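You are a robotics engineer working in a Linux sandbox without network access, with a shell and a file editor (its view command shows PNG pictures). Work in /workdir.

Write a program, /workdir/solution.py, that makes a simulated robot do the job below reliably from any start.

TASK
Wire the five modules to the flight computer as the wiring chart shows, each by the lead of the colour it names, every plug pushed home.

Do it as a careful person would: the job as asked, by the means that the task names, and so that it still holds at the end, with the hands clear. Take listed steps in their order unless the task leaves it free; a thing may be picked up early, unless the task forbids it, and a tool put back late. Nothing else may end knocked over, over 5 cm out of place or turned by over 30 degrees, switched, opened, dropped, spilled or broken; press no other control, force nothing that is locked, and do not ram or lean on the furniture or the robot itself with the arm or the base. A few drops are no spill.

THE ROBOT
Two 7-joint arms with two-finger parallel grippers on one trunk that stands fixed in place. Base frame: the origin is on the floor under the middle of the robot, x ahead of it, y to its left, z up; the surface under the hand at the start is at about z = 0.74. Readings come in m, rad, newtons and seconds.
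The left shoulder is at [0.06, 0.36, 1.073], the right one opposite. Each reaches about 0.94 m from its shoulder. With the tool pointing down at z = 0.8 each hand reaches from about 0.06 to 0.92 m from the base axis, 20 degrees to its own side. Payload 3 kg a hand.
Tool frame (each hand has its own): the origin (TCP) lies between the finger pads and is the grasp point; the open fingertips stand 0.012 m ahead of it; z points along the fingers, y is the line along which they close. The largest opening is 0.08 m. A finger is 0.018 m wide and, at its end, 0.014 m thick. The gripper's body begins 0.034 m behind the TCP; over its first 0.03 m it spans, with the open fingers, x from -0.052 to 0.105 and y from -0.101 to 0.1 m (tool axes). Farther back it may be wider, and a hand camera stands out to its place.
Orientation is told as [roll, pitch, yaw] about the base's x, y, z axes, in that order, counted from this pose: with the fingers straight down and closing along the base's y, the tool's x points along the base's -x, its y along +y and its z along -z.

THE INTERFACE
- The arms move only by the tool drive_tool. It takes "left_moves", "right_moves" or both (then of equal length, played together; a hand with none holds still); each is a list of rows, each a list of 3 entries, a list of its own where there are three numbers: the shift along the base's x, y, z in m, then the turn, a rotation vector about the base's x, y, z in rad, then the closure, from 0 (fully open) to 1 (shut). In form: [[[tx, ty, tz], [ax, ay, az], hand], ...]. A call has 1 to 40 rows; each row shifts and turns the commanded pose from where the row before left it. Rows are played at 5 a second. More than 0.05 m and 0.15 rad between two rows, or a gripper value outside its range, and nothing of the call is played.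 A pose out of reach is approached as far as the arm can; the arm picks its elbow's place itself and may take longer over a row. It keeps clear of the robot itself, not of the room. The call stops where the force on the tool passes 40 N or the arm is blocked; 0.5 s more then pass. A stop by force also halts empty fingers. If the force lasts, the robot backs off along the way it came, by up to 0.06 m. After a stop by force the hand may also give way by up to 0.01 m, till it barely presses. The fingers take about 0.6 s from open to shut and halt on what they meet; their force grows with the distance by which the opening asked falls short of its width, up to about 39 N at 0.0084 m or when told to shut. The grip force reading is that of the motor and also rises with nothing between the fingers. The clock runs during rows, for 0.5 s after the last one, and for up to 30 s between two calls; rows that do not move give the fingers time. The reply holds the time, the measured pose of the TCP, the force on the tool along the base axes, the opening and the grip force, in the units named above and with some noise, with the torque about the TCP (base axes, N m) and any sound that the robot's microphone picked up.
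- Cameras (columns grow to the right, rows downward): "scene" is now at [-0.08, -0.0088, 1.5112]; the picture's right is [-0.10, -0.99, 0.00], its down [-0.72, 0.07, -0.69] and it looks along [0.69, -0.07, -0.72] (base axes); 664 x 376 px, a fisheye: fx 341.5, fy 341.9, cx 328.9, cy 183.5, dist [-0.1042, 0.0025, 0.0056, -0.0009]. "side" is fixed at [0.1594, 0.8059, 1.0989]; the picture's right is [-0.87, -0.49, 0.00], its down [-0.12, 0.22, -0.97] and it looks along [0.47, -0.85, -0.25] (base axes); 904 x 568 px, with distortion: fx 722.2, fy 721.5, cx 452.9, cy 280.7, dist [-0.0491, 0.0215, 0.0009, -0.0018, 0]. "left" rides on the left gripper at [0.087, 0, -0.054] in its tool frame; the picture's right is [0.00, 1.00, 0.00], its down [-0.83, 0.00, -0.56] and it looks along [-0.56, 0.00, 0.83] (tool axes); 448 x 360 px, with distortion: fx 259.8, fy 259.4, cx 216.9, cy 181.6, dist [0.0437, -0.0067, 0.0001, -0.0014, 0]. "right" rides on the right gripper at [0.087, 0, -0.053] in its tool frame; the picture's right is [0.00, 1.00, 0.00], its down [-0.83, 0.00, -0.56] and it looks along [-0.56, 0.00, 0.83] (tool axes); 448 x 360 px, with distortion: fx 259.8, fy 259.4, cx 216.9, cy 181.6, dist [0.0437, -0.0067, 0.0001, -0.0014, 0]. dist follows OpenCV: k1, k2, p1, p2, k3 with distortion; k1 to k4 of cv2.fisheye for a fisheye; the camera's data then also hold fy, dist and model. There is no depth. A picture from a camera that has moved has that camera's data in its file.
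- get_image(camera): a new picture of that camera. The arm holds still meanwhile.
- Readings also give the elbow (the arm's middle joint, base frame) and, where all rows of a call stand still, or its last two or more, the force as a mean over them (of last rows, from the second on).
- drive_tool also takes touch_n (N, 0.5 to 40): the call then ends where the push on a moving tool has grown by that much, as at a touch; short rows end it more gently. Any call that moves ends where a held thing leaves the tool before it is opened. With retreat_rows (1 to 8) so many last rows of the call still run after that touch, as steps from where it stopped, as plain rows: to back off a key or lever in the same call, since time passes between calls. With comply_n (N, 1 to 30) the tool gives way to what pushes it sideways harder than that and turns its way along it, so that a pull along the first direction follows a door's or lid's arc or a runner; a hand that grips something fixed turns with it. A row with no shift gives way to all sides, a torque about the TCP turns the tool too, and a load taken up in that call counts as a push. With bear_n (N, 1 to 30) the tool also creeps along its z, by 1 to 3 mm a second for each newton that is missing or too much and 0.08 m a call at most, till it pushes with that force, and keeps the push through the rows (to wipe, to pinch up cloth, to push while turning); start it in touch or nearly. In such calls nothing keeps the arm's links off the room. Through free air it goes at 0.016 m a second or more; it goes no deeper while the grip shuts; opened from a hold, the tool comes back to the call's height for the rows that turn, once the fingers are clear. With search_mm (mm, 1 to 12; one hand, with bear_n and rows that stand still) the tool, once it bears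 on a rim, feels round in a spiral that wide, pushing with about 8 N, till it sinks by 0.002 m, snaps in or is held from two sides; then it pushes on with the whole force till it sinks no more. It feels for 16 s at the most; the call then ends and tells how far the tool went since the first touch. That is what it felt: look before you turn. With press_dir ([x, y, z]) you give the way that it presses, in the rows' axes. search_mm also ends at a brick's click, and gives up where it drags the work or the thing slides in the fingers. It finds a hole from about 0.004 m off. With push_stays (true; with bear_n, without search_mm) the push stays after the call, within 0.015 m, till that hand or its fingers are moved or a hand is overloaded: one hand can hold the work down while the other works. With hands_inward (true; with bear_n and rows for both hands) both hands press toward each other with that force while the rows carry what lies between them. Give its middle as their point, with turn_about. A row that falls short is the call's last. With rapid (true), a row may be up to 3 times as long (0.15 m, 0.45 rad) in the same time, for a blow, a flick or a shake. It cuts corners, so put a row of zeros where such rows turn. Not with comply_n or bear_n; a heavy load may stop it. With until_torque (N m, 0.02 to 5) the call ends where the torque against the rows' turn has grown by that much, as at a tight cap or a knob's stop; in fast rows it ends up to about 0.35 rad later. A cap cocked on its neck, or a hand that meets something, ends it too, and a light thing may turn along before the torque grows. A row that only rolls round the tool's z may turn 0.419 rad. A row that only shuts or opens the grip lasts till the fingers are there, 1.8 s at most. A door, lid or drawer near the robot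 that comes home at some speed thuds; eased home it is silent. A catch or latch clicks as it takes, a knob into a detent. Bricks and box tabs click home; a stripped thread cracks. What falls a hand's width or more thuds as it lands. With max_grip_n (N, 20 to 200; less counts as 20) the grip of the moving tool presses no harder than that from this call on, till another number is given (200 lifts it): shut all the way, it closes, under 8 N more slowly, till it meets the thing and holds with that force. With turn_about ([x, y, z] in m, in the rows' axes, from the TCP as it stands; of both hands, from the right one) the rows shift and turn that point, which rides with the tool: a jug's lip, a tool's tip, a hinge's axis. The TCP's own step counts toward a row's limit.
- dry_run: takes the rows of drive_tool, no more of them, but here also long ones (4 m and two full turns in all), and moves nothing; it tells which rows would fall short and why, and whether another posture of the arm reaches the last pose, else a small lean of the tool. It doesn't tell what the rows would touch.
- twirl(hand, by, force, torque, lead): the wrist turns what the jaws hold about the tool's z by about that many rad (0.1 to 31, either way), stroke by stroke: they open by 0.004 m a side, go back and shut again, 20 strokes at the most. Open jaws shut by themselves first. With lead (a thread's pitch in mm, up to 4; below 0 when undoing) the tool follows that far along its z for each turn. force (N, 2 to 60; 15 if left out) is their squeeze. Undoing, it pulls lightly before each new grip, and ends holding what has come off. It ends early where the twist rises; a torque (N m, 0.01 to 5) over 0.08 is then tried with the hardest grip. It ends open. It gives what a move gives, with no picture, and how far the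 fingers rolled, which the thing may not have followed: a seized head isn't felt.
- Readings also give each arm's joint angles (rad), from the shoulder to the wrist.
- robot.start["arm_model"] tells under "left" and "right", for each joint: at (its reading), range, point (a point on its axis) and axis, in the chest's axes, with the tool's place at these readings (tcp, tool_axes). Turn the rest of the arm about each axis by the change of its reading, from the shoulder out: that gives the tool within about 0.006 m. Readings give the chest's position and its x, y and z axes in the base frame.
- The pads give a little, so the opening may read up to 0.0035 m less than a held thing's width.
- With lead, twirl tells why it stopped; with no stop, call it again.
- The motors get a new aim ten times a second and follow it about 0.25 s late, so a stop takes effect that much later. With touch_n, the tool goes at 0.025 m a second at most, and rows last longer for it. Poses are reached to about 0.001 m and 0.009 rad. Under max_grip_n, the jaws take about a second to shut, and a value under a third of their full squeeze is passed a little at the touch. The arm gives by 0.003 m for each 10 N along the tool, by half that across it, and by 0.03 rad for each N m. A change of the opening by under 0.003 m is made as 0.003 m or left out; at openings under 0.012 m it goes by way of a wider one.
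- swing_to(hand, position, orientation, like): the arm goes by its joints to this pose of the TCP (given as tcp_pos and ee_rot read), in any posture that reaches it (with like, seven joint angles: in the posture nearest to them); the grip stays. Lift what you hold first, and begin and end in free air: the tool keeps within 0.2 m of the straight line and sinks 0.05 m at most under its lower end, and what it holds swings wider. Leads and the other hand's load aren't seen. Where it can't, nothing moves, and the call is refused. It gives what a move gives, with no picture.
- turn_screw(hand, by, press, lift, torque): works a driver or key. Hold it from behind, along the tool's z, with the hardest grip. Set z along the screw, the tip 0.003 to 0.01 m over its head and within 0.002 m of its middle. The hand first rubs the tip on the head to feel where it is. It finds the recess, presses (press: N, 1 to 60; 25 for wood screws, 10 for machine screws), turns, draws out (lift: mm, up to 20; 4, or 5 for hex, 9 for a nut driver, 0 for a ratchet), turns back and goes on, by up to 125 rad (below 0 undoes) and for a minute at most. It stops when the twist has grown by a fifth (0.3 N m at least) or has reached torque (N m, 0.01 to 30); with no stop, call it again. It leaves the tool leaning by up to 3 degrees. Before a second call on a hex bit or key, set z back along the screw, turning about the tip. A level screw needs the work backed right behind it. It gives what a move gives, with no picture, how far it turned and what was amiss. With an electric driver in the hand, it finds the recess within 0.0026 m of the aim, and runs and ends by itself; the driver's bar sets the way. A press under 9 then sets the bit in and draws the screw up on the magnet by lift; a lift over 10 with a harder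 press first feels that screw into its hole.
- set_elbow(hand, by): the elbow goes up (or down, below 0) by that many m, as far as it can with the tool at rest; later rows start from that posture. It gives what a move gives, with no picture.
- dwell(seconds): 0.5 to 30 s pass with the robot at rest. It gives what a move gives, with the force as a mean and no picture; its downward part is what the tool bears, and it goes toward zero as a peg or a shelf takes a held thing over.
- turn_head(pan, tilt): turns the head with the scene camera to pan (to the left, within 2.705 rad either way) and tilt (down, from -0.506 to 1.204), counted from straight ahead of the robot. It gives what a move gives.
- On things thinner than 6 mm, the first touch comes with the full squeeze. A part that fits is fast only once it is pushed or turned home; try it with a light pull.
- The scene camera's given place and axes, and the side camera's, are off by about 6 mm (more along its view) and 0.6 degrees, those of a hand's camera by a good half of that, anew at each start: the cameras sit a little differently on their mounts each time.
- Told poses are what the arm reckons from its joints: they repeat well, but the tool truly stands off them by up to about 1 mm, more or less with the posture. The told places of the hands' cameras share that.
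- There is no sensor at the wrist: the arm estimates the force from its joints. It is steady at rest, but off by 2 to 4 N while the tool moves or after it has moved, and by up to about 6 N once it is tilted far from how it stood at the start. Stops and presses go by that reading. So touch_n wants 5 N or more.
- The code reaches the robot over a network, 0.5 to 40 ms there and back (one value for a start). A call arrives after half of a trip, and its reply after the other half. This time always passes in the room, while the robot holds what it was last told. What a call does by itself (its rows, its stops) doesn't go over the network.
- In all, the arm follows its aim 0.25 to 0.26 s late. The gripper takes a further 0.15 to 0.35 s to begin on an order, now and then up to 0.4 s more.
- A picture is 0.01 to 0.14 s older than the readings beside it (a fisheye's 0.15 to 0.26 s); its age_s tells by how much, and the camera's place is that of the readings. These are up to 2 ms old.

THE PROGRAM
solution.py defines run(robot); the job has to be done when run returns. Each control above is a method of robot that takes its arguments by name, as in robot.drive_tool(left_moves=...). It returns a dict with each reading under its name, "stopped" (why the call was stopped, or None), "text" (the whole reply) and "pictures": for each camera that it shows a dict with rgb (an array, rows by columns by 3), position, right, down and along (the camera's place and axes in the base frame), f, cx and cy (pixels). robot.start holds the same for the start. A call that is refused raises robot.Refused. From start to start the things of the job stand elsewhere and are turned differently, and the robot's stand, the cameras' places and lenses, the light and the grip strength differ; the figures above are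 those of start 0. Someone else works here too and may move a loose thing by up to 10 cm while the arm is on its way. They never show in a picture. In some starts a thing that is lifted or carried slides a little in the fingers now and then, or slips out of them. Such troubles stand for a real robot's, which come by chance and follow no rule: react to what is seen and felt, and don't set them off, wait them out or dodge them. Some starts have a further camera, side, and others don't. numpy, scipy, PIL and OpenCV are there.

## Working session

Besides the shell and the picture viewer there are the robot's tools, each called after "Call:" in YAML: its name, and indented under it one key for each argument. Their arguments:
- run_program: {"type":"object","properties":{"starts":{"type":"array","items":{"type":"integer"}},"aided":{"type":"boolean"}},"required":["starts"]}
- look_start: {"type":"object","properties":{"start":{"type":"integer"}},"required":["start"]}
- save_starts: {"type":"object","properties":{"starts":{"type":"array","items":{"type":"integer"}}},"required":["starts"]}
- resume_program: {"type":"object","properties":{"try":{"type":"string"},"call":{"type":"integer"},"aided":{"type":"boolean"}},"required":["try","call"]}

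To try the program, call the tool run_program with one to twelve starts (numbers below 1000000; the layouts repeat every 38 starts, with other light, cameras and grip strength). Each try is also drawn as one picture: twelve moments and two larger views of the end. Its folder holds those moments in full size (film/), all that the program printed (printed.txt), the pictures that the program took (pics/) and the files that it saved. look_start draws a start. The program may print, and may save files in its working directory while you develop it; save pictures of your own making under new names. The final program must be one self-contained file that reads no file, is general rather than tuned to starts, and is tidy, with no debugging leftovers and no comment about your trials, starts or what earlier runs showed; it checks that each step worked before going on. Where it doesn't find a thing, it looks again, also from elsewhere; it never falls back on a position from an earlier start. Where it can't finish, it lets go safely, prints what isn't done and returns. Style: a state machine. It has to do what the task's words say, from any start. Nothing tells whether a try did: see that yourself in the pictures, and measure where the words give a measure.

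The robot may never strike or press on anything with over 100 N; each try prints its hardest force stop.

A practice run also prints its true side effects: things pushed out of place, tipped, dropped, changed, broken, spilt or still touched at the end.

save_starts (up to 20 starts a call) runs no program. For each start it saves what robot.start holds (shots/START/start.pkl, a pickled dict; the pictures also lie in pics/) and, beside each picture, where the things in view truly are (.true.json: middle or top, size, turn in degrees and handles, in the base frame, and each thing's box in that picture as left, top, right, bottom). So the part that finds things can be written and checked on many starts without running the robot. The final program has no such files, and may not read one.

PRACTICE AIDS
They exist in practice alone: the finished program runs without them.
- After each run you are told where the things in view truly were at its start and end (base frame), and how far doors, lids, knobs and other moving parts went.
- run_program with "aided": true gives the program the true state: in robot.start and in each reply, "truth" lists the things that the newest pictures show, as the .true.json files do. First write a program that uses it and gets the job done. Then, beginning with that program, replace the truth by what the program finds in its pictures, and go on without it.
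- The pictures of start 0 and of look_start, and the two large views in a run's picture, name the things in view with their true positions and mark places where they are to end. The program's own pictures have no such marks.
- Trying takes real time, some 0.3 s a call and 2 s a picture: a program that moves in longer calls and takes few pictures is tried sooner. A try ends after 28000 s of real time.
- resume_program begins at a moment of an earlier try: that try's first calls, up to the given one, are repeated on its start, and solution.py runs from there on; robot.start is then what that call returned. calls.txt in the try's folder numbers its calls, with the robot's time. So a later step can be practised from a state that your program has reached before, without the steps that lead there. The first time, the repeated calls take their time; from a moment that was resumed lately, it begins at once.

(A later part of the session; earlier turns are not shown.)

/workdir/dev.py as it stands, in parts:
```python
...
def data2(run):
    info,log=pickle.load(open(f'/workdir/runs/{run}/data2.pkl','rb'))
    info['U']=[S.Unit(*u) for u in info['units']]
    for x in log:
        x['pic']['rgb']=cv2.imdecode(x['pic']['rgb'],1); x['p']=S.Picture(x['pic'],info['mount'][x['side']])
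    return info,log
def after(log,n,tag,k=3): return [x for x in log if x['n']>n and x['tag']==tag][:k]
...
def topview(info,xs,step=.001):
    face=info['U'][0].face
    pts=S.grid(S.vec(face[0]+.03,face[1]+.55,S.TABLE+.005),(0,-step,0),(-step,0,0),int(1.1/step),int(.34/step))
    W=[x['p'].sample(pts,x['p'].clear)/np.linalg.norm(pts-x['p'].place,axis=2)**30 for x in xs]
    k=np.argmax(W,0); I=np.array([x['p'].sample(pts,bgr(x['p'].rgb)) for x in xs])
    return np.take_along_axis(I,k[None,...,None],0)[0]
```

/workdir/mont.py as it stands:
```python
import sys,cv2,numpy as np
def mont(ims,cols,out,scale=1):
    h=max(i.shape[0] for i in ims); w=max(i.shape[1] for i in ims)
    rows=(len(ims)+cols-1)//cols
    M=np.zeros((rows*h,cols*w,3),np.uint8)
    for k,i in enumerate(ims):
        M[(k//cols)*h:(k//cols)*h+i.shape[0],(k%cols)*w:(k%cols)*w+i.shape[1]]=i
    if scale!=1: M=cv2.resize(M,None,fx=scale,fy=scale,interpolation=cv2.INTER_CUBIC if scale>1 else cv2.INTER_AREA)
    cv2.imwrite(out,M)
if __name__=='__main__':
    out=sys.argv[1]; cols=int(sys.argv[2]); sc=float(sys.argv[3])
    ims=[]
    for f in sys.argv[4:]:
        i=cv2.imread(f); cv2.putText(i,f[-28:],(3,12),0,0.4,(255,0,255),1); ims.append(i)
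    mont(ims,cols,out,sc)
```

```bash
cd /workdir; cat src/c_plugs.py; cat dev_tail.py dev.py
```

```text
# ---------------------------------------------------------------- finding the plugs

@dataclass
class Unit:
    """The computer or a module: the middle of its face, its width and its depth."""
    face: np.ndarray
    width: float
    depth: float

    def corners(self, low, high, ahead=0.0, beside=0.0):
        x, y, half = self.face[0], self.face[1], self.width / 2 + beside
        return np.array(list(itertools.product((x - ahead, x + self.depth), (y - half, y + half),
                                               (low, high))))

    def height(self, points, margin):
        """How high the unit, with whatever stands on it, may be at points."""
        steps = [(0, self.width / 2, UNIT_TOP), (0.025, self.width / 2, UNIT_TOP + 0.008)]
        if self.width < 0.1:
            steps += [(0.01, self.width / 2 + 0.013, TABLE + 0.015), (0.021, 0.025, UNIT_TOP + 0.013),
                      (0.028, 0.018, UNIT_TOP + 0.021), (0.052, 0.025, UNIT_TOP + 0.05)]
        behind, aside = points[:, 0] - self.face[0], abs(points[:, 1] - self.face[1])
        return np.max([top * ((behind > start - margin) & (behind < self.depth + margin)
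                              & (aside < half + margin)) for start, half, top in steps], 0)


@dataclass
class Plug:
    """A plug as seen: the middle of its body; its x axis points along the nose."""
    colour: str
    centre: np.ndarray
    angles: np.ndarray
    score: float = 0.0

    @property
    def kind(self):
        return LEADS[self.colour]

    @property
    def heading(self):
        return self.angles[2]

    @property
    def on_side(self):
        return abs(self.angles[0]) > np.pi / 4

    @property
    def section(self):
        """The body's width and height as it lies."""
        return (self.kind.width, self.kind.height)[::-1 if self.on_side else 1]

    def point(self, along, across=0.0):
        return self.centre + turn((0, *self.angles[1:])) @ vec(along, across, 0)

    def top(self):
        """Points all over the top of its strain relief, body and nose, with a margin."""
        (width, height), nose = self.section, self.kind.nose
        parts = ((-0.025, -0.015, 0.007, 0.007), (-0.015, 0.015, width, height),
                 (0.015, 0.015 + nose[0], nose[1], nose[2]))
        points = [(along, across, tall / 2) for first, last, wide, tall in parts
                  for along in np.arange(first, last, 0.001)
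                  for across in np.arange(-wide / 2 - 0.002, wide / 2 + 0.0025, 0.001)]
        return self.centre + np.array(points) @ turn((0, *self.angles[1:])).T


class Sight:
    """A picture sorted into the leads' colours; the units and the fingers are left out."""

    def __init__(self, picture, units):
        self.picture = picture
        self.grey = picture.logs.mean(2)
        chroma = picture.logs - self.grey[..., None]
        chroma -= np.median(chroma[::4, ::4], (0, 1))
        clear = picture.clear * self.outside(units, TABLE + 0.016)
        self.layers = {}
        for colour, kind in LEADS.items():
            if kind.chroma:
                layer = tint(chroma, kind)
                alike = [unit for unit in units if np.mean(picture.sample(
                    grid(unit.face - vec(0, 0.02, 0.012), (0, 0.004, 0), (0, 0, 0), 11, 1), layer)) > 0.2]
                self.layers[colour] = layer * clear * self.outside(alike, TABLE)
        plain = np.clip(2 - np.linalg.norm(cv2.blur(chroma, (3, 3)), axis=2) / 0.14, 0, 1)
        self.pale = self.grey - self.ground(plain * picture.clear * self.outside(units, TABLE))
        self.layers["white"] = np.clip(self.pale / 0.3, 0, 1) * plain * clear

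    def outside(self, units, low):
        mask = np.ones_like(self.grey)
        for unit in units:
            for corners in (unit.corners(low, UNIT_TOP, 0.001, 0.002),
                            unit.corners(low, UNIT_TOP + 0.02, -0.012, 0.012)):
                if np.all((corners - self.picture.place) @ self.picture.axes[2] > 0.02):
                    hull = cv2.convexHull(np.int32(self.picture.project(corners)))
                    cv2.fillConvexPoly(mask, hull, 0)
        return mask

    def ground(self, weight):
        """The bare table's brightness, which changes slowly over the picture."""
        def smooth(layer):
            small = cv2.resize(layer, None, fx=0.25, fy=0.25, interpolation=cv2.INTER_AREA)
            return cv2.resize(cv2.GaussianBlur(small, (0, 0), 5), layer.shape[::-1])

        trust = weight + 1e-4
        for _ in range(3):
            level = smooth(self.grey * trust) / smooth(trust)
            trust = weight * np.exp(-((self.grey - level) / 0.15) ** 2) + 1e-4
        return level

    def sample(self, points, colour):
        return self.picture.sample(points, self.layers[colour])


def plug_stencil(kind, heading, step):
    """Weights that give about 1 on a plug with that heading and less than 0.5 on a cable."""
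    x, y = np.mgrid[-25:26, -25:26] * step
    along = x * np.cos(heading) + y * np.sin(heading)
    aside = abs(y * np.cos(heading) - x * np.sin(heading))
    ahead = 0.016 if kind.chroma else 0.025
    body = abs(along) < BODY_LENGTH / 2 - 0.001
    parts = ((0.8, body & (aside < kind.width / 2) & (aside > 0.002)),
             (0.2, (along < -0.015) & (along > -0.03) & (aside < 0.003)),
             (-0.6, body & (aside > kind.width / 2 + 0.005) & (aside < kind.width / 2 + 0.009)),
             (-0.2, (along > ahead) & (along < ahead + 0.01) & (aside < 0.006)),
             (-0.2, (along < -0.018) & (along > -0.026) & (aside > 0.006) & (aside < 0.011)))
    return sum(weight * part / part.sum() for weight, part in parts).astype(np.float32)


class TableMap:
    """The leads on the table, from pictures taken high above it."""
    STEP = 0.0015

    def __init__(self, sights, units):
        face, ys = units[0].face[0], [unit.face[1] for unit in units]
        self.corner = vec(face - 0.33, min(ys) - 0.2, TABLE + 0.009)
        columns = round((max(ys) - min(ys) + 0.43) / self.STEP)
        self.points = grid(self.corner, (0, self.STEP, 0), (self.STEP, 0, 0), columns, 268)
        weights = [sight.picture.sample(self.points, sight.picture.clear)
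                   / np.linalg.norm(self.points - sight.picture.place, axis=2) ** 12 for sight in sights]
        total = np.sum(weights, 0) + 1e-6
        self.layers = {colour: np.float32(sum(sight.sample(self.points, colour) * weight
                                              for sight, weight in zip(sights, weights)) / total)
                       for colour in LEADS}
        brown = np.uint8(255 * np.minimum(self.layers["red"] + self.layers["yellow"], 1))
        self.floor = cv2.dilate(np.uint8(cv2.medianBlur(brown, 41) > 30), np.ones((9, 9))) > 0
        self.floor[:10] = True

    def plugs(self, colour, count=4):
        """The places that look most like a plug of a colour, the best first."""
        headings = np.arange(-np.pi, np.pi, np.pi / 12)
        scores = np.array([cv2.filter2D(self.layers[colour], -1,
                                        plug_stencil(LEADS[colour], heading, self.STEP))
                           for heading in headings])
        best, found = scores.max(0) * ~self.floor, []
        for _ in range(count):
            row, column = np.unravel_index(best.argmax(), best.shape)
            centre = self.points[row, column] - vec(0, 0, 0.002)
            angles = vec(0, 0, headings[scores[:, row, column].argmax()])
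            found.append(Plug(colour, centre, angles, float(best[row, column])))
            best[np.linalg.norm(self.points - centre, axis=2) < 0.028] = 0
        return found

    def room(self, colour):
        """For each point of the table, the distance to its edge or to a lead of another colour."""
        taken = (np.max([self.layers[other] for other in LEADS if other != colour], 0) > 0.45) | self.floor
        return cv2.distanceTransform(np.uint8(~taken), cv2.DIST_L2, 3) * self.STEP


BOX_CORNERS = np.array(list(itertools.product((-0.5, 0.5), repeat=3)))
BOX_EDGES = np.array([pair for pair in itertools.combinations(range(8), 2)
                      if np.sum(BOX_CORNERS[pair[0]] != BOX_CORNERS[pair[1]]) == 1])
EDGE_FACES = np.sign(BOX_CORNERS[BOX_EDGES].sum(1))


def box_edges(picture, slopes, centres, axes, size):
    """For many poses of a box: per edge, the picture's slope inward and if it is on the outline."""
    corners = picture.project(centres[:, None] + np.einsum("nij,kj->nki", axes, BOX_CORNERS * size))
    eye = np.einsum("nij,ni->nj", axes, picture.place - centres)
    outline = np.sum(eye[:, None] * EDGE_FACES > size / 2, 2) == 1
    first, last = corners[:, BOX_EDGES[:, 0]], corners[:, BOX_EDGES[:, 1]]
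    normal = (last - first)[..., ::-1] * (1, -1)
    normal *= np.sign(np.sum(normal * (corners.mean(1, keepdims=True) - first), 2, keepdims=True))
    along = np.linspace(0.1, 0.9, 7)[:, None]
    pixels = np.float32(first[:, :, None] + along * (last - first)[:, :, None]).reshape(len(axes), -1, 2)
    slope = cv2.remap(slopes, pixels, None, cv2.INTER_LINEAR).reshape(len(axes), 12, 7, 2)
    length = np.linalg.norm(normal, axis=2)
    inward = np.einsum("nekd,ned->nek", slope, normal / np.maximum(length, 1e-6)[..., None])
    return inward, outline, length


def slopes_of(layer, blur):
    """The picture's gradient, scaled so that a sharp step of 1 gives about 1."""
    smooth = cv2.GaussianBlur(np.float32(layer), (0, 0), blur)
    return np.dstack(np.gradient(smooth)[::-1]) * np.float32(2.5 * np.hypot(blur, 1))


def outline_scorer(sights, colour, on_side, blur):
    """A function that tells for many poses how well a plug's outline fits the pictures (0 to 1)."""
    kind = LEADS[colour]
    order = [0, 2, 1] if on_side else [0, 1, 2]
    body, nose = vec(BODY_LENGTH, kind.width, kind.height)[order] - 0.0005, np.array(kind.nose)[order]
    views = [(sight.picture, slopes_of(sight.grey, blur),
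              slopes_of(sight.layers[colour] if kind.chroma else sight.pale / 0.35, blur))
             for sight in sights]
    on_top = EDGE_FACES[:, 2] > 0

    def score(centres, axes):
        total = 0.0
        for picture, grey_slopes, own_slopes in views:
            inward, outline, length = box_edges(picture, own_slopes, centres, axes, body)
            weight = length * (outline if kind.chroma else np.maximum(0.5 * outline, on_top))
            total += np.sum(np.tanh(1.2 * inward).mean(2) * weight, 1) / weight.sum(1)
            nose_centres = centres + axes[:, :, 0] * (BODY_LENGTH + nose[0]) / 2
            inward, outline, length = box_edges(picture, grey_slopes, nose_centres, axes, nose)
            weight = length * outline * (EDGE_FACES[:, 0] >= 0)
            total += 0.25 * np.sum(abs(np.tanh(4 * inward).mean(2)) * weight, 1) / weight.sum(1)
        return total / len(views)

    return score


def search(scorers, start, spread):
    """Cross-entropy search, with one scorer after the other; gives (best, its score)."""
    random = np.random.default_rng(0)
    mean, covariance = np.array(start, float), np.diag(np.square(spread))
    for scorer in scorers:
        for _ in range(5):
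            trials = random.multivariate_normal(mean, covariance, 300, method="cholesky")
            best = trials[np.argsort(scorer(trials))[-40:]]
            covariance = 0.7 * np.cov((best - mean).T, bias=True) + 0.3 * covariance \
                + 0.5 * np.outer(best.mean(0) - mean, best.mean(0) - mean)
            mean = best.mean(0)
    return mean, float(scorers[-1](mean[None])[0])


def fit_plug(sights, guess, likely_on_side=False):
    """A plug's pose on the table from close views, lying flat or on its side."""
    kind, fits = guess.kind, []
    for on_side in (False, True):
        size = vec(BODY_LENGTH, kind.width, kind.height)[[0, 2, 1] if on_side else [0, 1, 2]]

        def resting(outline, size=size):
            def score(poses):
                axes = turn(poses[:, 3:])
                gap = poses[:, 2] - abs(axes[:, 2]) @ size / 2 - TABLE
                lift = poses[:, 2] - size[2] / 2 - TABLE
                return outline(poses[:, :3], axes) - 20 * np.maximum(-gap - 0.0007, 0) - 3 * abs(lift)
            return score

        scorers = [resting(outline_scorer(sights, guess.colour, on_side, blur)) for blur in (2.5, 1.4, 0.7)]
        start = np.r_[guess.centre[:2], TABLE + size[2] / 2 + 0.001, 0, 0, guess.heading]
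        pose, score = search(scorers, start, (0.003, 0.003, 0.003, 0.12, 0.1, 0.15))
        pose[3] = wrap(2 * pose[3] + on_side * np.pi) / 2
        fits.append(Plug(guess.colour, pose[:3], vec(pose[3], pose[4], wrap(pose[5])), score))
    return max(fits, key=lambda plug: plug.score + (0.08 if likely_on_side else -0.02) * plug.on_side)


def colour_at(sight, centre, axes):
    """The lead's colour that shows most on the top of a plug's body, or None."""
    points = grid(centre + axes @ vec(-0.012, -0.004, 0.006), 0.002 * axes[:, 1], 0.002 * axes[:, 0], 5, 8)
    shares = {colour: sight.sample(points, colour).mean() for colour in LEADS}
    colour = max(shares, key=lambda name: shares[name] * (1 if LEADS[name].chroma else 0.5))
    return colour if shares[colour] > 0.25 else None


def fit_seated_plug(sight, colour, socket):
    """How far a plug's body stands off its socket, and how well it is seen there."""
    def seated(outline):
        def score(shifts):
            centres = socket - vec(BODY_LENGTH / 2, 0, 0) + shifts
            return outline(centres, np.tile(np.eye(3), (len(shifts), 1, 1))) - 20 * abs(shifts[:, 1:]).sum(1)
        return score

    scorers = [seated(outline_scorer([sight], colour, False, blur)) for blur in (2, 0.8)]
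    shift, score = search(scorers, (-0.002, 0, 0), (0.003, 0.001, 0.0005))
    return -shift[0], score


def find_clutter(sights, plug):
    """Points along the middles of the cables that lie round a plug."""
    step, heights = 0.001, TABLE + np.arange(0.001, 0.04, 0.001)
    axes = turn((0, 0, plug.heading))
    plane = grid(plug.centre * (1, 1, 0) - axes @ vec(0.04, 0.04, 0),
                 step * axes[:, 1], step * axes[:, 0], 81, 81)
    space = plane + heights[:, None, None, None] * vec(0, 0, 1)
    pixels = [np.float32(sight.picture.project(space)).reshape(-1, 81, 2) for sight in sights]
    clutter = []
    for colour in LEADS:
        seen = np.array([cv2.remap(cv2.GaussianBlur(np.float32(sight.layers[colour]), (0, 0), 1.6),
                                   where, None, cv2.INTER_LINEAR) for sight, where in zip(sights, pixels)])
        agreed = np.prod(seen, 0).reshape(space.shape[:3]) ** (1 / len(sights))
        best = agreed.max(0)
        peak = np.maximum(agreed - 0.93 * best, 0) + 1e-9
        points = plane + (np.tensordot(heights, peak, 1) / peak.sum(0))[..., None] * vec(0, 0, 1)
        points = points[(best > 0.42) & (best > 0.88 * cv2.dilate(best, np.ones((5, 5))))]
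        along, aside, _ = ((points - plug.centre) @ axes).T
        own = (abs(aside) < plug.section[0] / 2 + 0.004) & (colour == plug.colour)
        nose = (along > 0.012) & (along < 0.03) & (abs(aside) < 0.009) & (colour == "white")
        clutter.append(points[~own & ~nose])
    return np.vstack(clutter)


import pickle, builtins, traceback, time
_t0=time.time()
_log=open('log.txt','w')
def print(*a): builtins.print(*a,file=_log,flush=True)
def _add(x): _log.write(x); _log.flush()
def _mm(v): return '('+' '.join(f'{x*1e3:.1f}' for x in v)+')'
def _dg(v): return '('+' '.join(f'{np.degrees(x):.0f}' for x in v)+')'
class Spy:
    def __init__(s,robot): s.r=robot; s.start=robot.start; s.Refused=robot.Refused; s.log=[]; s.tag=''; s.truth=None; s.n=0; s.t=0; s.job=None
    def __getattr__(s,n): return getattr(s.r,n)
    def swing_to(s,**k): s.n+=1; _add(' ~'); return s.r.swing_to(**k)
    def drive_tool(s,**k):
        o=s.r.drive_tool(**k); s.n+=1; s.t=o['time_s']; j=s.job
        h=' '.join(l[7:] for l in o['text'].splitlines() if l.startswith('heard'))
        side='left' if 'left_moves' in k else 'right'; st=(o['stopped'] or '').split('): ')[-1]
        st='T' if 'changed by as much' in st else 'sank' if 'sank' in st else st[:22]
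        p=np.array(o[side+'_tcp_pos'])
        if 'bear_n' in k: st='S'+st
        if h or st:
            if s.tag=='push_home': x=_mm(p-(j.socket.places[side]+vec(-BODY_LENGTH/2,0,0.001)-j.grip.offset))
            else: x=f'z{(p[2]-TABLE)*1e3:.1f}'
            _add(f" <{st}{' '+h if h else ''}{x}>")
        return o
    def get_image(s,camera):
        o=s.r.get_image(camera=camera); s.n+=1; s.truth=o.get('truth')
        h=s.job.hands[camera=='right']; d=dict(o['pictures'][camera]); d['rgb']=cv2.imencode('.jpg',d['rgb'],[1,97,cv2.IMWRITE_JPEG_SAMPLING_FACTOR,cv2.IMWRITE_JPEG_SAMPLING_FACTOR_444])[1]
        s.log.append(dict(n=s.n,tag=s.tag,side=camera,pic=d,truth=s.truth,pos=h.position,ang=h.angles,op=h.opening,plug=s.job.plug and dict(colour=s.job.plug.colour,centre=s.job.plug.centre,angles=s.job.plug.angles),offset=s.job.grip and s.job.grip.offset)); return o
def _true(robot,colour,c):
    T=[t for t in robot.truth or [] if t['name']==colour+' plug']
    return min(T,key=lambda t:np.linalg.norm(t['centre']-c)) if T else None
_fsp=fit_seated_plug
def fit_seated_plug(sight,colour,place):
    g,s=_fsp(sight,colour,place); _add(f' {colour[0]}{g*1e3:.1f}/{s:.2f}'); return g,s
def _wrap(name):
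    f=getattr(Job,name)
    def g(j):
        r=j.robot; r.tag=name; n=r.n; nxt=None; r.count[name]=r.count.get(name,0)+1
        if name in 'rake drag tip_over put_down push_again'.split(): _add(' | '+name.upper())
        if name in('check_all',): _add(f'\nc{n} CHECK')
        try: nxt=f(j); return nxt
        except (Trouble,r.Refused) as e: _add(f' !!{str(e)[4:34]}'); raise
        finally:
            h=j.hand; p=j.plug
            if name=='survey' and j.units: _add('survey '+_mm(j.units[0].face))
            if name=='look_over' and nxt==j.inspect: _add(f"\nc{n} {p.colour} {j.socket.name[4].upper()}{' PARK'*j.parking} D{j.away(p)*1e3:.0f} y{(p.centre[1]-j.units[0].face[1])*1e3:.0f}"+(f" sc{p.score:.2f}" if p.score<.62 else ''))
            if name=='inspect':
                _add(f" {h.side[0]}{_dg(p.angles)}"+(f" sc{p.score:.2f}" if p.score<.62 else '')); t=_true(r,p.colour,p.centre)
                if t:
                    top=(t['foot_top_z'][1]-TABLE-p.kind.height)*1e3; e=p.centre-t['centre']
                    _add((f" top{top:.0f}" if top>1.5 else '')+(' err'+_mm(e) if np.linalg.norm(e)>.0032 else ''))
            if name=='decide' and nxt==j.pick_up:
                g=j.grip; _add(' | g'+'D'*(g.depth<.01)+(f" lean{np.degrees(g.angles[0]):.0f}" if g.angles[0] else '')+(' tilt' if g.tilt else '')+(' back' if abs(wrap(g.angles[2]-p.heading))>1 else '')+(f" al{g.along*1e3:.0f}" if g.along!=-.0015 else '')+(f" snag{g.snag:.0f}" if g.snag>.5 else ''))
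            if name=='decide' and nxt==j.drag and j.away(p)>.07: _add(f" snag{j.grip and round(j.grip.snag)}")
            if name=='pick_up' and abs(h.opening-p.kind.width+.0008)>.0005: _add(f" op{(h.opening-p.kind.width)*1e3:.1f}")
            if name=='bring_near' and nxt:
                t=_true(r,p.colour,h.position)
                if t:
                    e=turn(h.angles).T@(t['centre']-h.position)-j.grip.offset
                    if np.linalg.norm(e[1:])>.0013 or abs(t['tilt']-90)>3: _add(f" held{_mm(e)}t{t['tilt']-90}")
    g.__name__=name; setattr(Job,name,g)
for _n in 'survey look_over inspect decide rake drag tip_over pick_up bring_near push_home put_down set_down recover check_all push_again'.split(): _wrap(_n)
def print(*a):
    if a[0].startswith(('All','Not')): builtins.print(*a); _add('\n'+a[0])
    elif a[0].startswith('reading'): _add(a[0])
def run(robot):
    robot=Spy(robot); robot.count={}; j=robot.job=Job(robot)
    try: j.run()
    except Exception: builtins.print(traceback.format_exc()[-600:])
    finally:
        builtins.print('t',round(robot.t),{k:v for k,v in robot.count.items() if k in 'look_over rake drag tip_over push_home put_down recover check_all'.split()})
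        pickle.dump((dict(units=[(u.face,u.width,u.depth) for u in j.units],mount={h.side:h.mount for h in j.hands},sockets=[(s.colour,s.places) for s in j.sockets]),robot.log),open('data2.pkl','wb'))
import json,glob,cv2,numpy as np,sys,types,pickle,time
from mont import mont
def module(parts='abcde'):
    src=''.join(open(f).read() for f in sorted(glob.glob('/workdir/src/*.py')) if f.split('/')[-1][0] in parts)
    m=types.ModuleType('sol'); sys.modules['sol']=m; open('/tmp/sol_dev.py','w').write(src); exec(compile(src,'/tmp/sol_dev.py','exec'),m.__dict__); return m
S=module()
def load(f,q=None):
    f=f.replace('.png',''); d=json.load(open(f+'.json')); d['rgb']=cv2.imread(f+'.png')[...,::-1].copy()
    return S.Picture(d,np.zeros(6) if q is None else np.array(q))
def data(run):
    info,log=pickle.load(open(glob.glob(f'/workdir/runs/{run}/data.pkl')[0],'rb'))
    for x in log: x['p']=S.Picture(x['pic'],info[x['side']]['mount'] if x['side'] in info else np.zeros(6))
    return info,log
def bgr(x): return np.ascontiguousarray(x[...,::-1])
STARTS=(2,3,7,11,15,16,20,26)
def units(m): return [S.Unit(m.copy(),.226,.076)]+[S.Unit(m+S.vec(0,d,0),.058,.066) for d in(.3,.19,-.19,-.29,-.39)]
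def tplugs(truth,col):
    ld=[x for x in truth if x['name']==col+' lead']; out=[]
    for t in truth:
        if t['name']==col+' plug':
            c=np.array(t['centre']); h=np.radians(t['yaw']+90)
            if ld:
                e=min(np.array(ld[0]['corners']),key=lambda e:np.linalg.norm(e-c)); d=c-e; h2=np.arctan2(d[1],d[0])
                if abs(S.wrap(h-h2))>.2: h=h2
            out.append((c,h,t))
    return out
PAL=dict(white=(255,255,255),green=(0,255,0),yellow=(0,255,255),blue=(255,90,0),red=(0,0,255))
def paint(layers): return np.uint8(np.clip(sum(layers[c][...,None]*np.array(PAL[c]) for c in PAL),0,255))
def data2(run):
    info,log=pickle.load(open(f'/workdir/runs/{run}/data2.pkl','rb'))
    info['U']=[S.Unit(*u) for u in info['units']]
    for x in log:
        x['pic']['rgb']=cv2.imdecode(x['pic']['rgb'],1); x['p']=S.Picture(x['pic'],info['mount'][x['side']])
    return info,log
def after(log,n,tag,k=3): return [x for x in log if x['n']>n and x['tag']==tag][:k]
def crop(x,c,w=150,h=120,f=2):
    u,v=x['p'].project(np.array(c)); return cv2.resize(cv2.getRectSubPix(bgr(x['p'].rgb),(w,h),(float(u),float(v))),None,fx=f,fy=f,interpolation=cv2.INTER_CUBIC)
def topview(info,xs,step=.001):
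    face=info['U'][0].face
    pts=S.grid(S.vec(face[0]+.03,face[1]+.55,S.TABLE+.005),(0,-step,0),(-step,0,0),int(1.1/step),int(.34/step))
    W=[x['p'].sample(pts,x['p'].clear)/np.linalg.norm(pts-x['p'].place,axis=2)**30 for x in xs]
    k=np.argmax(W,0); I=np.array([x['p'].sample(pts,bgr(x['p'].rgb)) for x in xs])
    return np.take_along_axis(I,k[None,...,None],0)[0]
```

```bash
cd /workdir; for s in 1 17 13 20; do echo == $s; cat runs/025_start$s/log.txt; done
```

```text
== 1
 ~ ~survey (734.1 85.8 773.5)
c80 white M D55 y274 l(-1 -0 92) | RAKE
c96 white C D36 y-207 l(-0 0 -87) | RAKE
c112 white C D70 y-206 l(-0 0 -93) | g lean10 | PUT_DOWN <Tz21.2>
c133 white C D186 y-146 l(4 1 -116) | gD <T(-10.3 -0.2 0.1)> <Ssank snap(-1.2 0.6 1.2)> <T(1.0 -0.1 -0.6)>
c159 blue C D64 y37 l(2 1 88) | g lean-10 al-5 snag5 < popz22.1> | PUT_DOWN <Tz20.9>
c181 CHECK r-10.5/0.13 b1.6/0.07 y5.6/0.09 r5.0/0.07 g3.6/0.12 b-9.2/0.22 w14.3/0.19 y3.8/0.11 g-12.1/0.18 w14.4/0.17
c204 blue C D138 y54 l(0 1 77) | gD al-5 <T(-5.6 -0.4 -0.5)> < snap(-0.3 -0.6 -0.5)>
c227 white M D81 y246 l(-0 -2 118) | g lean-5 | PUT_DOWN <Tz19.3>
c248 white M D136 y270 l(-0 -2 94) | gD <T(-6.0 -0.3 -0.6)> < snap(0.2 -0.2 -0.3)>
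c272 yellow C D90 y178 l(-0 2 80) snag21 | DRAG <Tz24.4> <the force on the tool z24.1>
c288 yellow C D87 y166 l(5 -0 65) | g tilt al20 snag7 | PUT_DOWN <Tz18.1> ~
c310 yellow C D130 y195 l(-16 1 85) top5 | g <T(-7.5 0.0 -0.4)> <Ssank(-6.4 0.8 0.6)> < snap(0.1 0.2 0.1)>
c336 red M D110 y-330 r(-1 2 -92) | g <T(-5.5 -0.9 -0.5)> < snap(-0.3 -0.7 -0.7)>
c361 blue M PARK D72 y-405 r(-1 -2 -82) | g lean10 al2 | PUT_DOWN <Tz21.3> ~
c384 white C PARK D132 y10 l(-90 13 147) top16 | gD back op-8.5 | PUT_DOWN < thudz125.0> ~
c407 yellow M PARK D153 y-276 r(5 -4 -81) | g lean10 al-20 | PUT_DOWN <Tz20.6> <Tz20.6>
c431 red C D176 y22 sc0.60 l(-0 1 92) sc0.61 | g al10 | PUT_DOWN
c453 white C D198 y-2 l(81 5 145) top12 | TIP_OVER
c469 red C PARK D140 y-11 l(-38 3 67) top7 | g al16 op4.2 | PUT_DOWN <the force on the tool z26.0> <Tz21.0> ~
c491 yellow M D195 y-213 r(10 -0 -155) | g back | PUT_DOWN
c513 yellow M D156 y-206 r(12 -0 -113) | gD al2 <T(-7.3 -0.2 -0.3)> <Ssank(-4.0 -0.5 -0.2)> < snap(0.4 -0.2 -0.8)>
c538 white C D192 y-95 l(85 6 -139) top14 | TIP_OVER
c555 red C D194 y-69 l(1 10 66) top4 | gD al10 snag1 | PUT_DOWN
c575 red C PARK D119 y-69 l(-2 5 59) top5 | g | PUT_DOWN
c595 blue M D207 y-321 r(-90 -2 -112) err(0.7 3.2 1.2) | TIP_OVER
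c612 blue M D204 y-321 r(90 -2 -113) err(0.4 3.5 1.2) | TIP_OVER ~
c628 blue M D207 y-320 r(2 -0 -112) err(1.1 3.6 0.8) | gD <T(-6.0 -0.3 -0.9)> < snap(-0.3 -0.3 -0.7)>
c653 red C D210 y-116 r(-3 16 91) top8 | gD held(0.2 -0.1 -1.1)t4 <T(-8.4 -0.5 -1.0)> <Ssank snap(0.9 -0.6 1.1)> <T(1.8 -0.2 0.3)>
c678 green M D224 y247 l(1 -2 86) | gD <T(-8.7 0.3 -0.3)> <Ssank snap(0.1 -0.3 -0.2)> <T(1.4 -0.2 -1.3)>
c705 green C D248 y-185 r(4 -2 -97) | gD <T(-9.2 0.4 -0.6)> <Ssank(-5.0 -0.5 -0.9)> <T snap(-0.4 -0.3 -1.4)>
c732 white C D166 y4 l(87 6 135) top13 | TIP_OVER
c749 white C D162 y1 l(60 -0 134) top12 | TIP_OVER
c765 white C D156 y28 l(66 2 120) top12 | TIP_OVER
c781 white C D165 y22 l(65 0 125) top12 | TIP_OVER <Tz32.7> !!fingers do not get in beside t
c797 white C D165 y22 l(66 1 125) top12 | TIP_OVER ~
c813 white C D166 y19 l(64 1 125) top12 | gD back op-8.5 | PUT_DOWN <Tz22.2> <Tz22.2>
c835 white C D146 y36 l(64 0 95) top12 | TIP_OVER
c851 white C D166 y28 l(66 2 116) top11 | TIP_OVER <Tz32.1> !!fingers do not get in beside t
c867 white C D165 y25 l(65 1 115) top11 | TIP_OVER
c883 white C D169 y27 l(65 2 115) top12 | gD back op-8.5 | PUT_DOWN <Tz20.3>
c904 white C D147 y36 l(63 0 95) top12 | TIP_OVER
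c920 white C D156 y34 l(63 1 106) top12 | TIP_OVER <Tz32.0> !!fingers do not get in beside t
c936 white C D156 y36 l(63 0 106) top12 | TIP_OVER
c952 white C D168 y31 l(64 2 113) top12 | TIP_OVER <Tz32.4> !!fingers do not get in beside t
c968 white C D168 y30 l(65 2 113) top12 | TIP_OVER
c984 white C D171 y30 l(65 2 114) top12 | gD op-8.5 | PUT_DOWN ~
Not done: the white lead is not plugged into the computer== 17
 ~ ~survey (735.3 84.2 773.8) ~
c80 blue M D24 y-427 r(-3 1 -88) | g tilt al10 | PUT_DOWN
c102 blue M D140 y-401 r(-2 -1 -83) | gD held(2.3 0.0 -0.3)t5 <T(-6.1 0.7 -1.5)> <T snap(-0.6 0.7 -1.4)>
c126 yellow C D45 y259 l(1 -4 97) | g lean-10 al-12 | PUT_DOWN
c147 yellow C D135 y247 l(0 -5 87) | gD held(-0.1 0.2 -2.2)t0 <T(-7.5 -0.4 1.0)> <Ssank(-4.2 -0.1 4.0)> <T(-2.9 -0.1 4.2)> <T(-1.3 -0.1 3.7)> !!yellow plug did not go home | PUT_DOWN <Tz18.3> <Tz18.3>
c178 yellow C D114 y89 l(-8 -1 11) | gD <T(-7.4 0.2 -0.5)> <Ssank(-2.6 1.0 0.3)> <T snap(0.3 0.1 -1.2)>
c203 white C D60 y-125 l(1 -0 -88) | g lean10 | PUT_DOWN <Tz20.6>
c224 white C D162 y-74 l(0 1 -84) | g <T(-6.3 0.1 -1.2)> <Ssank snap(-0.3 0.3 0.5)> <T(1.1 0.0 -1.1)>
c249 red M D130 y-299 r(1 -4 -96) | gD al10 | PUT_DOWN
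c271 red M D140 y-359 r(-2 2 -73) | gD <T(-9.3 0.9 -1.0)> <Ssank(-4.0 0.8 -1.1)> < snap(0.7 1.0 -1.7)>
c296 blue C PARK D35 y70 l(1 -1 70) sc0.53 | DRAG <Tz49.2>
c313 blue C PARK D35 y68 l(6 -1 69) sc0.57 | g lean-10 al2 snag25 <Tz45.3> !!fingers meet something beside  op6.2
c329 blue C PARK D35 y68 sc0.62 l(2 -2 70) sc0.58 | DRAG <Tz48.3> < popz45.7>
c345 CHECK r0.2/0.63 b0.6/0.63 y5.9/0.09 r-9.5/0.09 g3.4/0.11 b6.9/0.10 w8.9/0.25 y0.3/0.50 g3.2/0.08 w4.8/0.13
c368 white C D27 y25 l(1 6 -7) top4 | g tilt al10 | PUT_DOWN <Tz17.3>
c388 white C D123 y-43 l(-3 3 -25) top2 | gD held(-0.3 -0.3 -0.1)t-4 <T(-5.7 0.0 -0.3)> < snap(0.1 -0.1 -0.3)>
c412 blue C PARK D33 y67 sc0.58 l(1 -2 68) sc0.55 | DRAG <Tz47.4> < popz44.8>
c428 CHECK r-0.6/0.57 b0.1/0.56 y3.0/0.09 r3.8/0.07 g4.3/0.10 b7.3/0.07 w12.7/0.26 y-0.7/0.46 g-1.8/0.11 w13.7/0.14
c451 white C D29 y31 l(20 4 3) top9 | g tilt al20 op1.7 | PUT_DOWN
c470 white C D114 y-40 l(0 2 -14) top2 | gD <T(-5.8 -0.2 -0.7)> < snap(0.2 0.1 -0.7)>
c494 blue C PARK D33 y68 sc0.60 l(0 -2 66) sc0.55 | DRAG <Tz47.3> < popz44.2>
c510 CHECK r0.1/0.62 b1.0/0.60 y6.0/0.10 r-9.6/0.09 g3.4/0.11 b7.3/0.08 w15.2/0.22 y0.4/0.49 g3.4/0.08 w15.2/0.16
c533 white M D99 y388 l(-3 1 63) | gD <T(-4.6 0.1 -0.5)> < snap(0.1 0.1 -0.6)>
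c556 blue C PARK D36 y67 l(-2 -1 62) sc0.59 | g lean-10 al10 snag116 <Tz25.9> !!fingers meet something beside  op5.7
c572 red C PARK D153 y17 l(0 2 88) | gD | PUT_DOWN
c592 yellow M D184 y-235 r(9 -0 -82) | g lean10 al2 snag1 | PUT_DOWN <Tz19.7>
c614 yellow M D202 y-232 r(-1 -1 -73) | g <T(-5.8 0.9 0.3)> < snap(-0.2 1.0 0.3)>
c638 green C D216 y-113 l(1 -3 -81) | gD <T(-6.8 -0.4 -0.6)> <Ssank(-4.1 -0.4 -0.3)> <T snap(0.7 -0.4 -0.8)>
c665 red C D198 y10 r(-2 2 117) | gD held(2.1 0.6 -0.1)t5 <T(-7.2 0.7 -1.7)> <Ssank(-6.0 1.6 -0.9)> <T snap(-2.0 1.7 -0.7)>
c692 green M D233 y335 l(-1 -4 97) | gD <T(-5.0 -0.1 -0.7)> < snap(0.1 -0.3 -0.7)>
c718 white C PARK D27 y37 l(0 5 12) top3 | g lean10 tilt al-20 | PUT_DOWN <Tz21.1> <Tz20.7>
c740 blue C D35 y70 l(1 -3 62) sc0.57 | g lean-10 al-12 | PUT_DOWN <Tz21.7> <Tz21.7> ~
c762 blue C D129 y25 l(-2 -1 60) top2 | gD <T(-6.8 0.0 -0.8)> < snap(-1.2 0.1 -1.0)>
c787 white C D206 y-16 l(31 3 -19) top8 | g op2.2 | PUT_DOWN <Tz21.8> <Tz21.7>
c808 white C D135 y-2 l(-18 9 27) top14 | gD al2 op1.7 | PUT_DOWN <Tz19.7> <Tz17.2>
c829 white C D128 y11 l(-16 9 31) top14 | gD op2.0 | PUT_DOWN <Tz19.6> <Tz19.6>
c850 white C D126 y25 l(36 5 40) top14 | gD op2.0 | PUT_DOWN <Tz20.5> <Tz20.4>
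c871 white C D126 y23 l(-4 9 43) top14 | gD al10 op2.2 | PUT_DOWN <Tz17.7>
c892 white C D128 y22 l(42 10 47) top14 | g tilt al-12 op-8.7 | PUT_DOWN <Tz28.7> <Tz28.6>
c913 white C D129 y25 l(68 2 59) top12 | TIP_OVER
c929 white C D122 y22 l(12 -2 64) top11 err(-0.3 1.4 -3.4) | g lean10 al-20 op2.0 | PUT_DOWN
c949 white C D129 y14 l(54 7 53) top13 | TIP_OVER
c965 white C D122 y8 l(44 6 57) top13 | gD op-9.0 | PUT_DOWN <Tz28.9> <Tz28.5> ~
c986 white C D132 y19 l(66 1 63) top13 | TIP_OVER
c1003 white C D124 y17 l(11 4 65) top13 err(-1.3 1.1 -4.3) | g op-8.5 | PUT_DOWN <Tz19.5>
c1024 white C D132 y16 l(63 4 69) top13 | TIP_OVER
c1040 white C D124 y14 l(64 4 67) top13 | TIP_OVER
c1056 white C D126 y16 l(9 -2 69) top13 err(0.0 1.4 -3.8) | g op-8.5 | PUT_DOWN <Tz20.2>
c1077 white C D132 y17 l(63 6 71) top14 | TIP_OVER
Not done: the white lead is not plugged into the computer== 13
 ~ ~survey (635.9 -15.1 773.5)
c80 white M D52 y373 l(-0 -0 89) | gD <T(-5.5 0.1 -0.6)> < snap(0.3 0.0 -0.6)>
c104 blue C D52 y56 l(-1 0 88) | g lean-10 | PUT_DOWN <Tz22.2> <Tz22.1> ~
c125 blue C D144 y41 l(-0 0 77) | gD <T(-5.7 -0.0 -0.4)> < snap(0.0 0.1 -0.4)>
c150 yellow C D107 y220 l(-88 1 83) top5 | TIP_OVER
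c166 yellow C D110 y220 l(-89 1 84) top5 | TIP_OVER
c182 yellow C D105 y221 l(87 0 82) top5 snag20 | DRAG <Tz29.6>
c198 yellow C D105 y230 l(87 -0 82) top6 | TIP_OVER
c214 yellow C D101 y227 l(89 2 79) top6 | gD al-12 snag21 op-5.8 | PUT_DOWN <Tz17.3> ~
c235 yellow C D140 y185 l(90 -2 96) top5 | TIP_OVER
c252 white C D83 y-103 r(1 1 -70) | g lean5 al10 | PUT_DOWN <Tz19.7> ~
c274 white C D141 y-73 r(-1 1 -61) | g lean5 al-5 | PUT_DOWN <Tz19.9>
c297 white C D150 y-71 r(-0 0 -59) | g al-5 <T(-5.3 0.7 -0.7)> < snap(-0.0 0.4 -0.7)>
c321 red M D117 y-370 r(0 0 -81) | gD <T(-6.6 0.1 -0.4)> < snap(-0.3 0.2 -0.7)>
c345 yellow M D166 y-292 r(90 2 -99) top5 | TIP_OVER
c361 yellow M D177 y-289 r(-87 1 -105) top5 | TIP_OVER
c377 yellow M D171 y-292 r(-89 2 -103) top5 | TIP_OVER
c393 yellow M D176 y-290 r(-88 1 -104) top5 | TIP_OVER
c409 yellow M D169 y-292 r(-89 2 -102) top5 | TIP_OVER
c425 yellow M D176 y-292 r(-88 -0 -104) top5 | TIP_OVER
c441 blue M PARK D117 y-275 r(0 -1 -75) | gD | PUT_DOWN ~
c461 red C D198 y16 r(-1 1 100) | gD al20 | PUT_DOWN <Tz16.4> <Tz16.5>
c484 red C D165 y-5 r(-3 -1 59) | gD <T(-6.9 -0.2 0.3)> < snap(-1.1 -0.1 0.1)> ~
c508 blue M D206 y-260 r(89 -1 -123) err(2.8 2.6 0.6) | TIP_OVER
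c525 blue M D201 y-260 r(4 -1 -123) err(2.5 2.1 0.6) | gD <T(-6.9 0.7 0.1)> < snap(-1.3 0.4 0.3)> ~
c549 green M D233 y185 l(-0 -2 84) | gD <T(-6.8 0.0 0.2)> <Ssank snap(-0.5 0.5 1.1)> <T(-0.4 0.4 1.2)>
c577 green C D242 y-190 r(3 -1 -101) | gD <T(-8.0 0.4 -0.9)> <Ssank snap(-1.3 0.3 0.9)> <T(-1.1 0.3 0.9)> ~
c604 yellow M D159 y-298 r(88 1 -96) top5 | TIP_OVER
c621 yellow M D165 y-296 r(-89 1 -100) top5 | TIP_OVER
c637 yellow M D157 y-299 r(-89 -1 -95) top5 | g op-6.0 | PUT_DOWN
c657 yellow M D130 y-268 r(89 2 -76) top5 | TIP_OVER
c673 yellow M D119 y-266 r(-1 -2 -77) | gD <T(-6.3 -0.1 -1.3)> <Ssank snap(0.1 0.3 -0.4)> <T(0.3 0.3 -0.4)>
c698 yellow C D157 y205 l(-4 -1 99) | gD <T(-8.5 0.2 -0.4)> <Ssank(-5.3 -0.3 -0.1)> <T snap(-1.5 0.1 0.0)>
c724 CHECK r1.0/0.59 b-0.2/0.58 y-0.3/0.57 r-0.1/0.59 g0.2/0.62 b-0.2/0.58 w1.1/0.81 y0.7/0.54 g0.2/0.58 w0.3/0.78
All five modules are wired.== 20
 ~ ~survey (633.4 85.5 773.4) ~
c80 yellow M D49 y-285 r(-4 -1 -102) | RAKE ~
c98 blue C D16 y181 l(-1 1 81) | RAKE | DRAG <Tz29.3>
c116 blue C D16 y181 l(2 0 79) | RAKE | DRAG <the force on the tool z61.9> !!left hand was stopped on its w
c131 blue C D16 y181 l(2 1 79) | DRAG <Tz29.3>
c147 blue C D32 y186 l(1 0 80) | RAKE
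c163 blue C D72 y187 l(0 0 95) | g lean-10 | PUT_DOWN <Tz21.7> <Tz21.7> ~
c184 blue C D168 y106 l(1 0 75) | g held(1.7 0.3 1.5)t1 <T(-4.9 -0.1 -1.6)> < snap(0.8 -0.3 -1.3)>
c209 white C D40 y-62 l(0 1 -76) | g lean10 | PUT_DOWN <Tz19.8> ~
c230 white C D177 y-23 l(0 19 -105) top12 | gD <T(-6.8 -0.1 -0.3)> <Ssank(-3.7 -0.4 0.1)> < snap(0.7 -0.4 0.2)>
c256 yellow M D70 y-296 r(-4 -2 -96) | g lean10 | PUT_DOWN <Tz20.3> <Tz20.1> ~
c279 yellow M D174 y-285 r(-1 -2 -96) | g <T(-3.6 -0.2 -0.6)> < snap(1.4 0.1 -0.6)>
c304 blue M D125 y-317 r(-2 -1 -80) | gD <T(-4.1 -0.0 -0.8)> < snap(1.6 0.2 -0.7)>
c328 yellow C D153 y187 l(-5 -0 112) | gD <T(-5.6 -0.4 -0.1)> < snap(-0.6 -0.1 -0.3)>
c353 green M D160 y334 l(0 -0 82) | gD held(-0.6 -0.3 1.3)t0 <T(-3.7 -0.2 -1.2)> < snap(1.2 -0.2 -1.6)>
c378 white M D96 y379 l(0 -1 104) | gD <T(-4.8 -0.2 0.7)> < snap(0.1 -0.2 0.5)>
c402 red M D198 y-398 r(-1 2 -88) | gD <T(-3.9 0.3 -1.3)> < snap(1.1 0.0 -1.0)> ~
c427 green C D231 y-138 l(1 2 -97) | gD <T(-6.7 0.1 -1.0)> <Ssank snap(-0.8 0.8 -0.7)> <T(-0.5 0.4 -0.5)>
c455 red C D159 y3 l(-0 0 104) top4 | g lean5 al10 | PUT_DOWN <T popz75.6> !!plug was held back or slipped 
c476 CHECK ~ r-1.0/0.62 b-0.7/0.56 y-1.1/0.59 r-7.8/0.01 g3.5/0.11 b0.3/0.57 w1.2/0.82 y0.2/0.52 g4.4/0.22 w0.5/0.84
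c500 green M D46 y-62 l(-2 1 18) | gD < pop(-14.9 0.3 1.6)> <T(-8.9 -0.3 -0.3)> <Ssank snap(0.5 -0.6 0.7)> <T(0.8 -0.5 0.9)>
c525 CHECK r-0.6/0.56 b-0.2/0.53 y-0.4/0.52 r4.8/0.07 g2.9/0.11 b-0.7/0.58 w0.3/0.84 y-0.3/0.52 g-1.2/0.44 w-0.4/0.77
c548 red C D171 y24 l(-3 2 95) top2 | g lean-10 | PUT_DOWN <Tz19.1> ~
c568 red C D202 y-24 l(-0 2 74) | gD <T(-4.1 -0.1 -0.6)> < snap(1.1 0.1 -0.6)>
c593 green C D43 y199 sc0.36 l(-1 2 145) sc0.57 | DRAG <Tz46.7>
c609 green C D49 y190 sc0.41 !!green plug is not where it see l(-4 -6 158) sc0.32 err(-15.6 6.8 2.8)
c623 green C D104 y159 sc0.35 !!green plug is not where it see l(-6 -10 28) sc0.32 err(-75.1 -22.3 2.4) ~
c636 green C D153 y246 sc0.33 !!green plug is not where it see l(21 -5 -13) sc0.34 err(-126.2 69.0 3.7)
c655 CHECK r-1.0/0.63 b-1.0/0.57 y-1.3/0.59 r-0.7/0.59 g3.5/0.11 b0.1/0.58 w1.2/0.84 y0.4/0.53 g6.5/0.46 | PUSH_AGAIN <Tz45.6>
c682 CHECK r-0.4/0.56 b-0.2/0.55 y-0.1/0.53 r0.1/0.57 g3.0/0.10 b-0.7/0.58 w0.1/0.86 y-0.3/0.54 g0.3/0.37 w-0.9/0.73
c705 green C D49 y190 sc0.35 l(48 1 153) sc0.43 | g tilt back al20 snag6 <Tz21.4> | PUT_DOWN < popz73.4>
c725 CHECK ~ r-1.1/0.63 b-0.8/0.56 y-1.3/0.58 r-0.7/0.59 g3.5/0.12 b0.2/0.58 w1.0/0.79 y0.5/0.53 g5.8/0.09 w-0.2/0.81
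c749 green M D169 y129 l(-3 5 -110) | g al-20 snag1 !!fingers shut on nothing op-14.7
c766 green M D196 y124 sc0.55 l(-3 -6 -144) sc0.56 top3 | g lean10 tilt al20 | PUT_DOWN <Tz20.0> <Tz20.0>
c787 green M D140 y169 l(1 10 -25) top6 | g lean-10 al-5 | PUT_DOWN <Tz20.4> <Tz19.9> ~
c808 green M D156 y208 l(2 6 -25) top5 | g <T(-6.1 -0.3 0.1)> <Ssank(-3.1 -0.2 1.1)> < snap(0.9 -0.3 0.8)>
c834 green C D138 y151 l(2 -0 -99) | g al10 | PUT_DOWN
c854 green C D154 y87 l(-1 -1 -92) | gD <T(-6.1 0.1 -0.4)> <Ssank snap(-0.3 0.9 0.3)> <T(0.1 0.5 0.5)>
c880 CHECK r-0.6/0.56 b-0.3/0.55 y-0.4/0.52 r-0.0/0.57 g-0.5/0.58 b-0.3/0.57 w0.4/0.87 y-0.4/0.51 g-0.9/0.54 w-1.0/0.78
All five modules are wired.
```

```bash
cd /workdir; python3 - <<E
from dev import *
info,log=data2('025_start1')
ims=[]
for n in (159,204,384,453,732,984):
    xs=after(log,n,'look_over'); im=topview(info,xs)[:,150:950].copy(); cv2.putText(im,str(n),(5,20),0,.7,(0,0,255),2); ims.append(im)
cv2.imwrite('/tmp/a.png',np.vstack([np.hstack(ims[i:i+2]) for i in (0,2,4)]))
info,log=data2('025_start17')
ims=[]
for n in (556,718,787,808,892,1077):
    xs=after(log,n,'look_over'); im=topview(info,xs)[:,50:850].copy(); cv2.putText(im,str(n),(5,20),0,.7,(0,0,255),2); ims.append(im)
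cv2.imwrite('/tmp/b.png',np.vstack([np.hstack(ims[i:i+2]) for i in (0,2,4)]))
E
```

```text
(no output)
```

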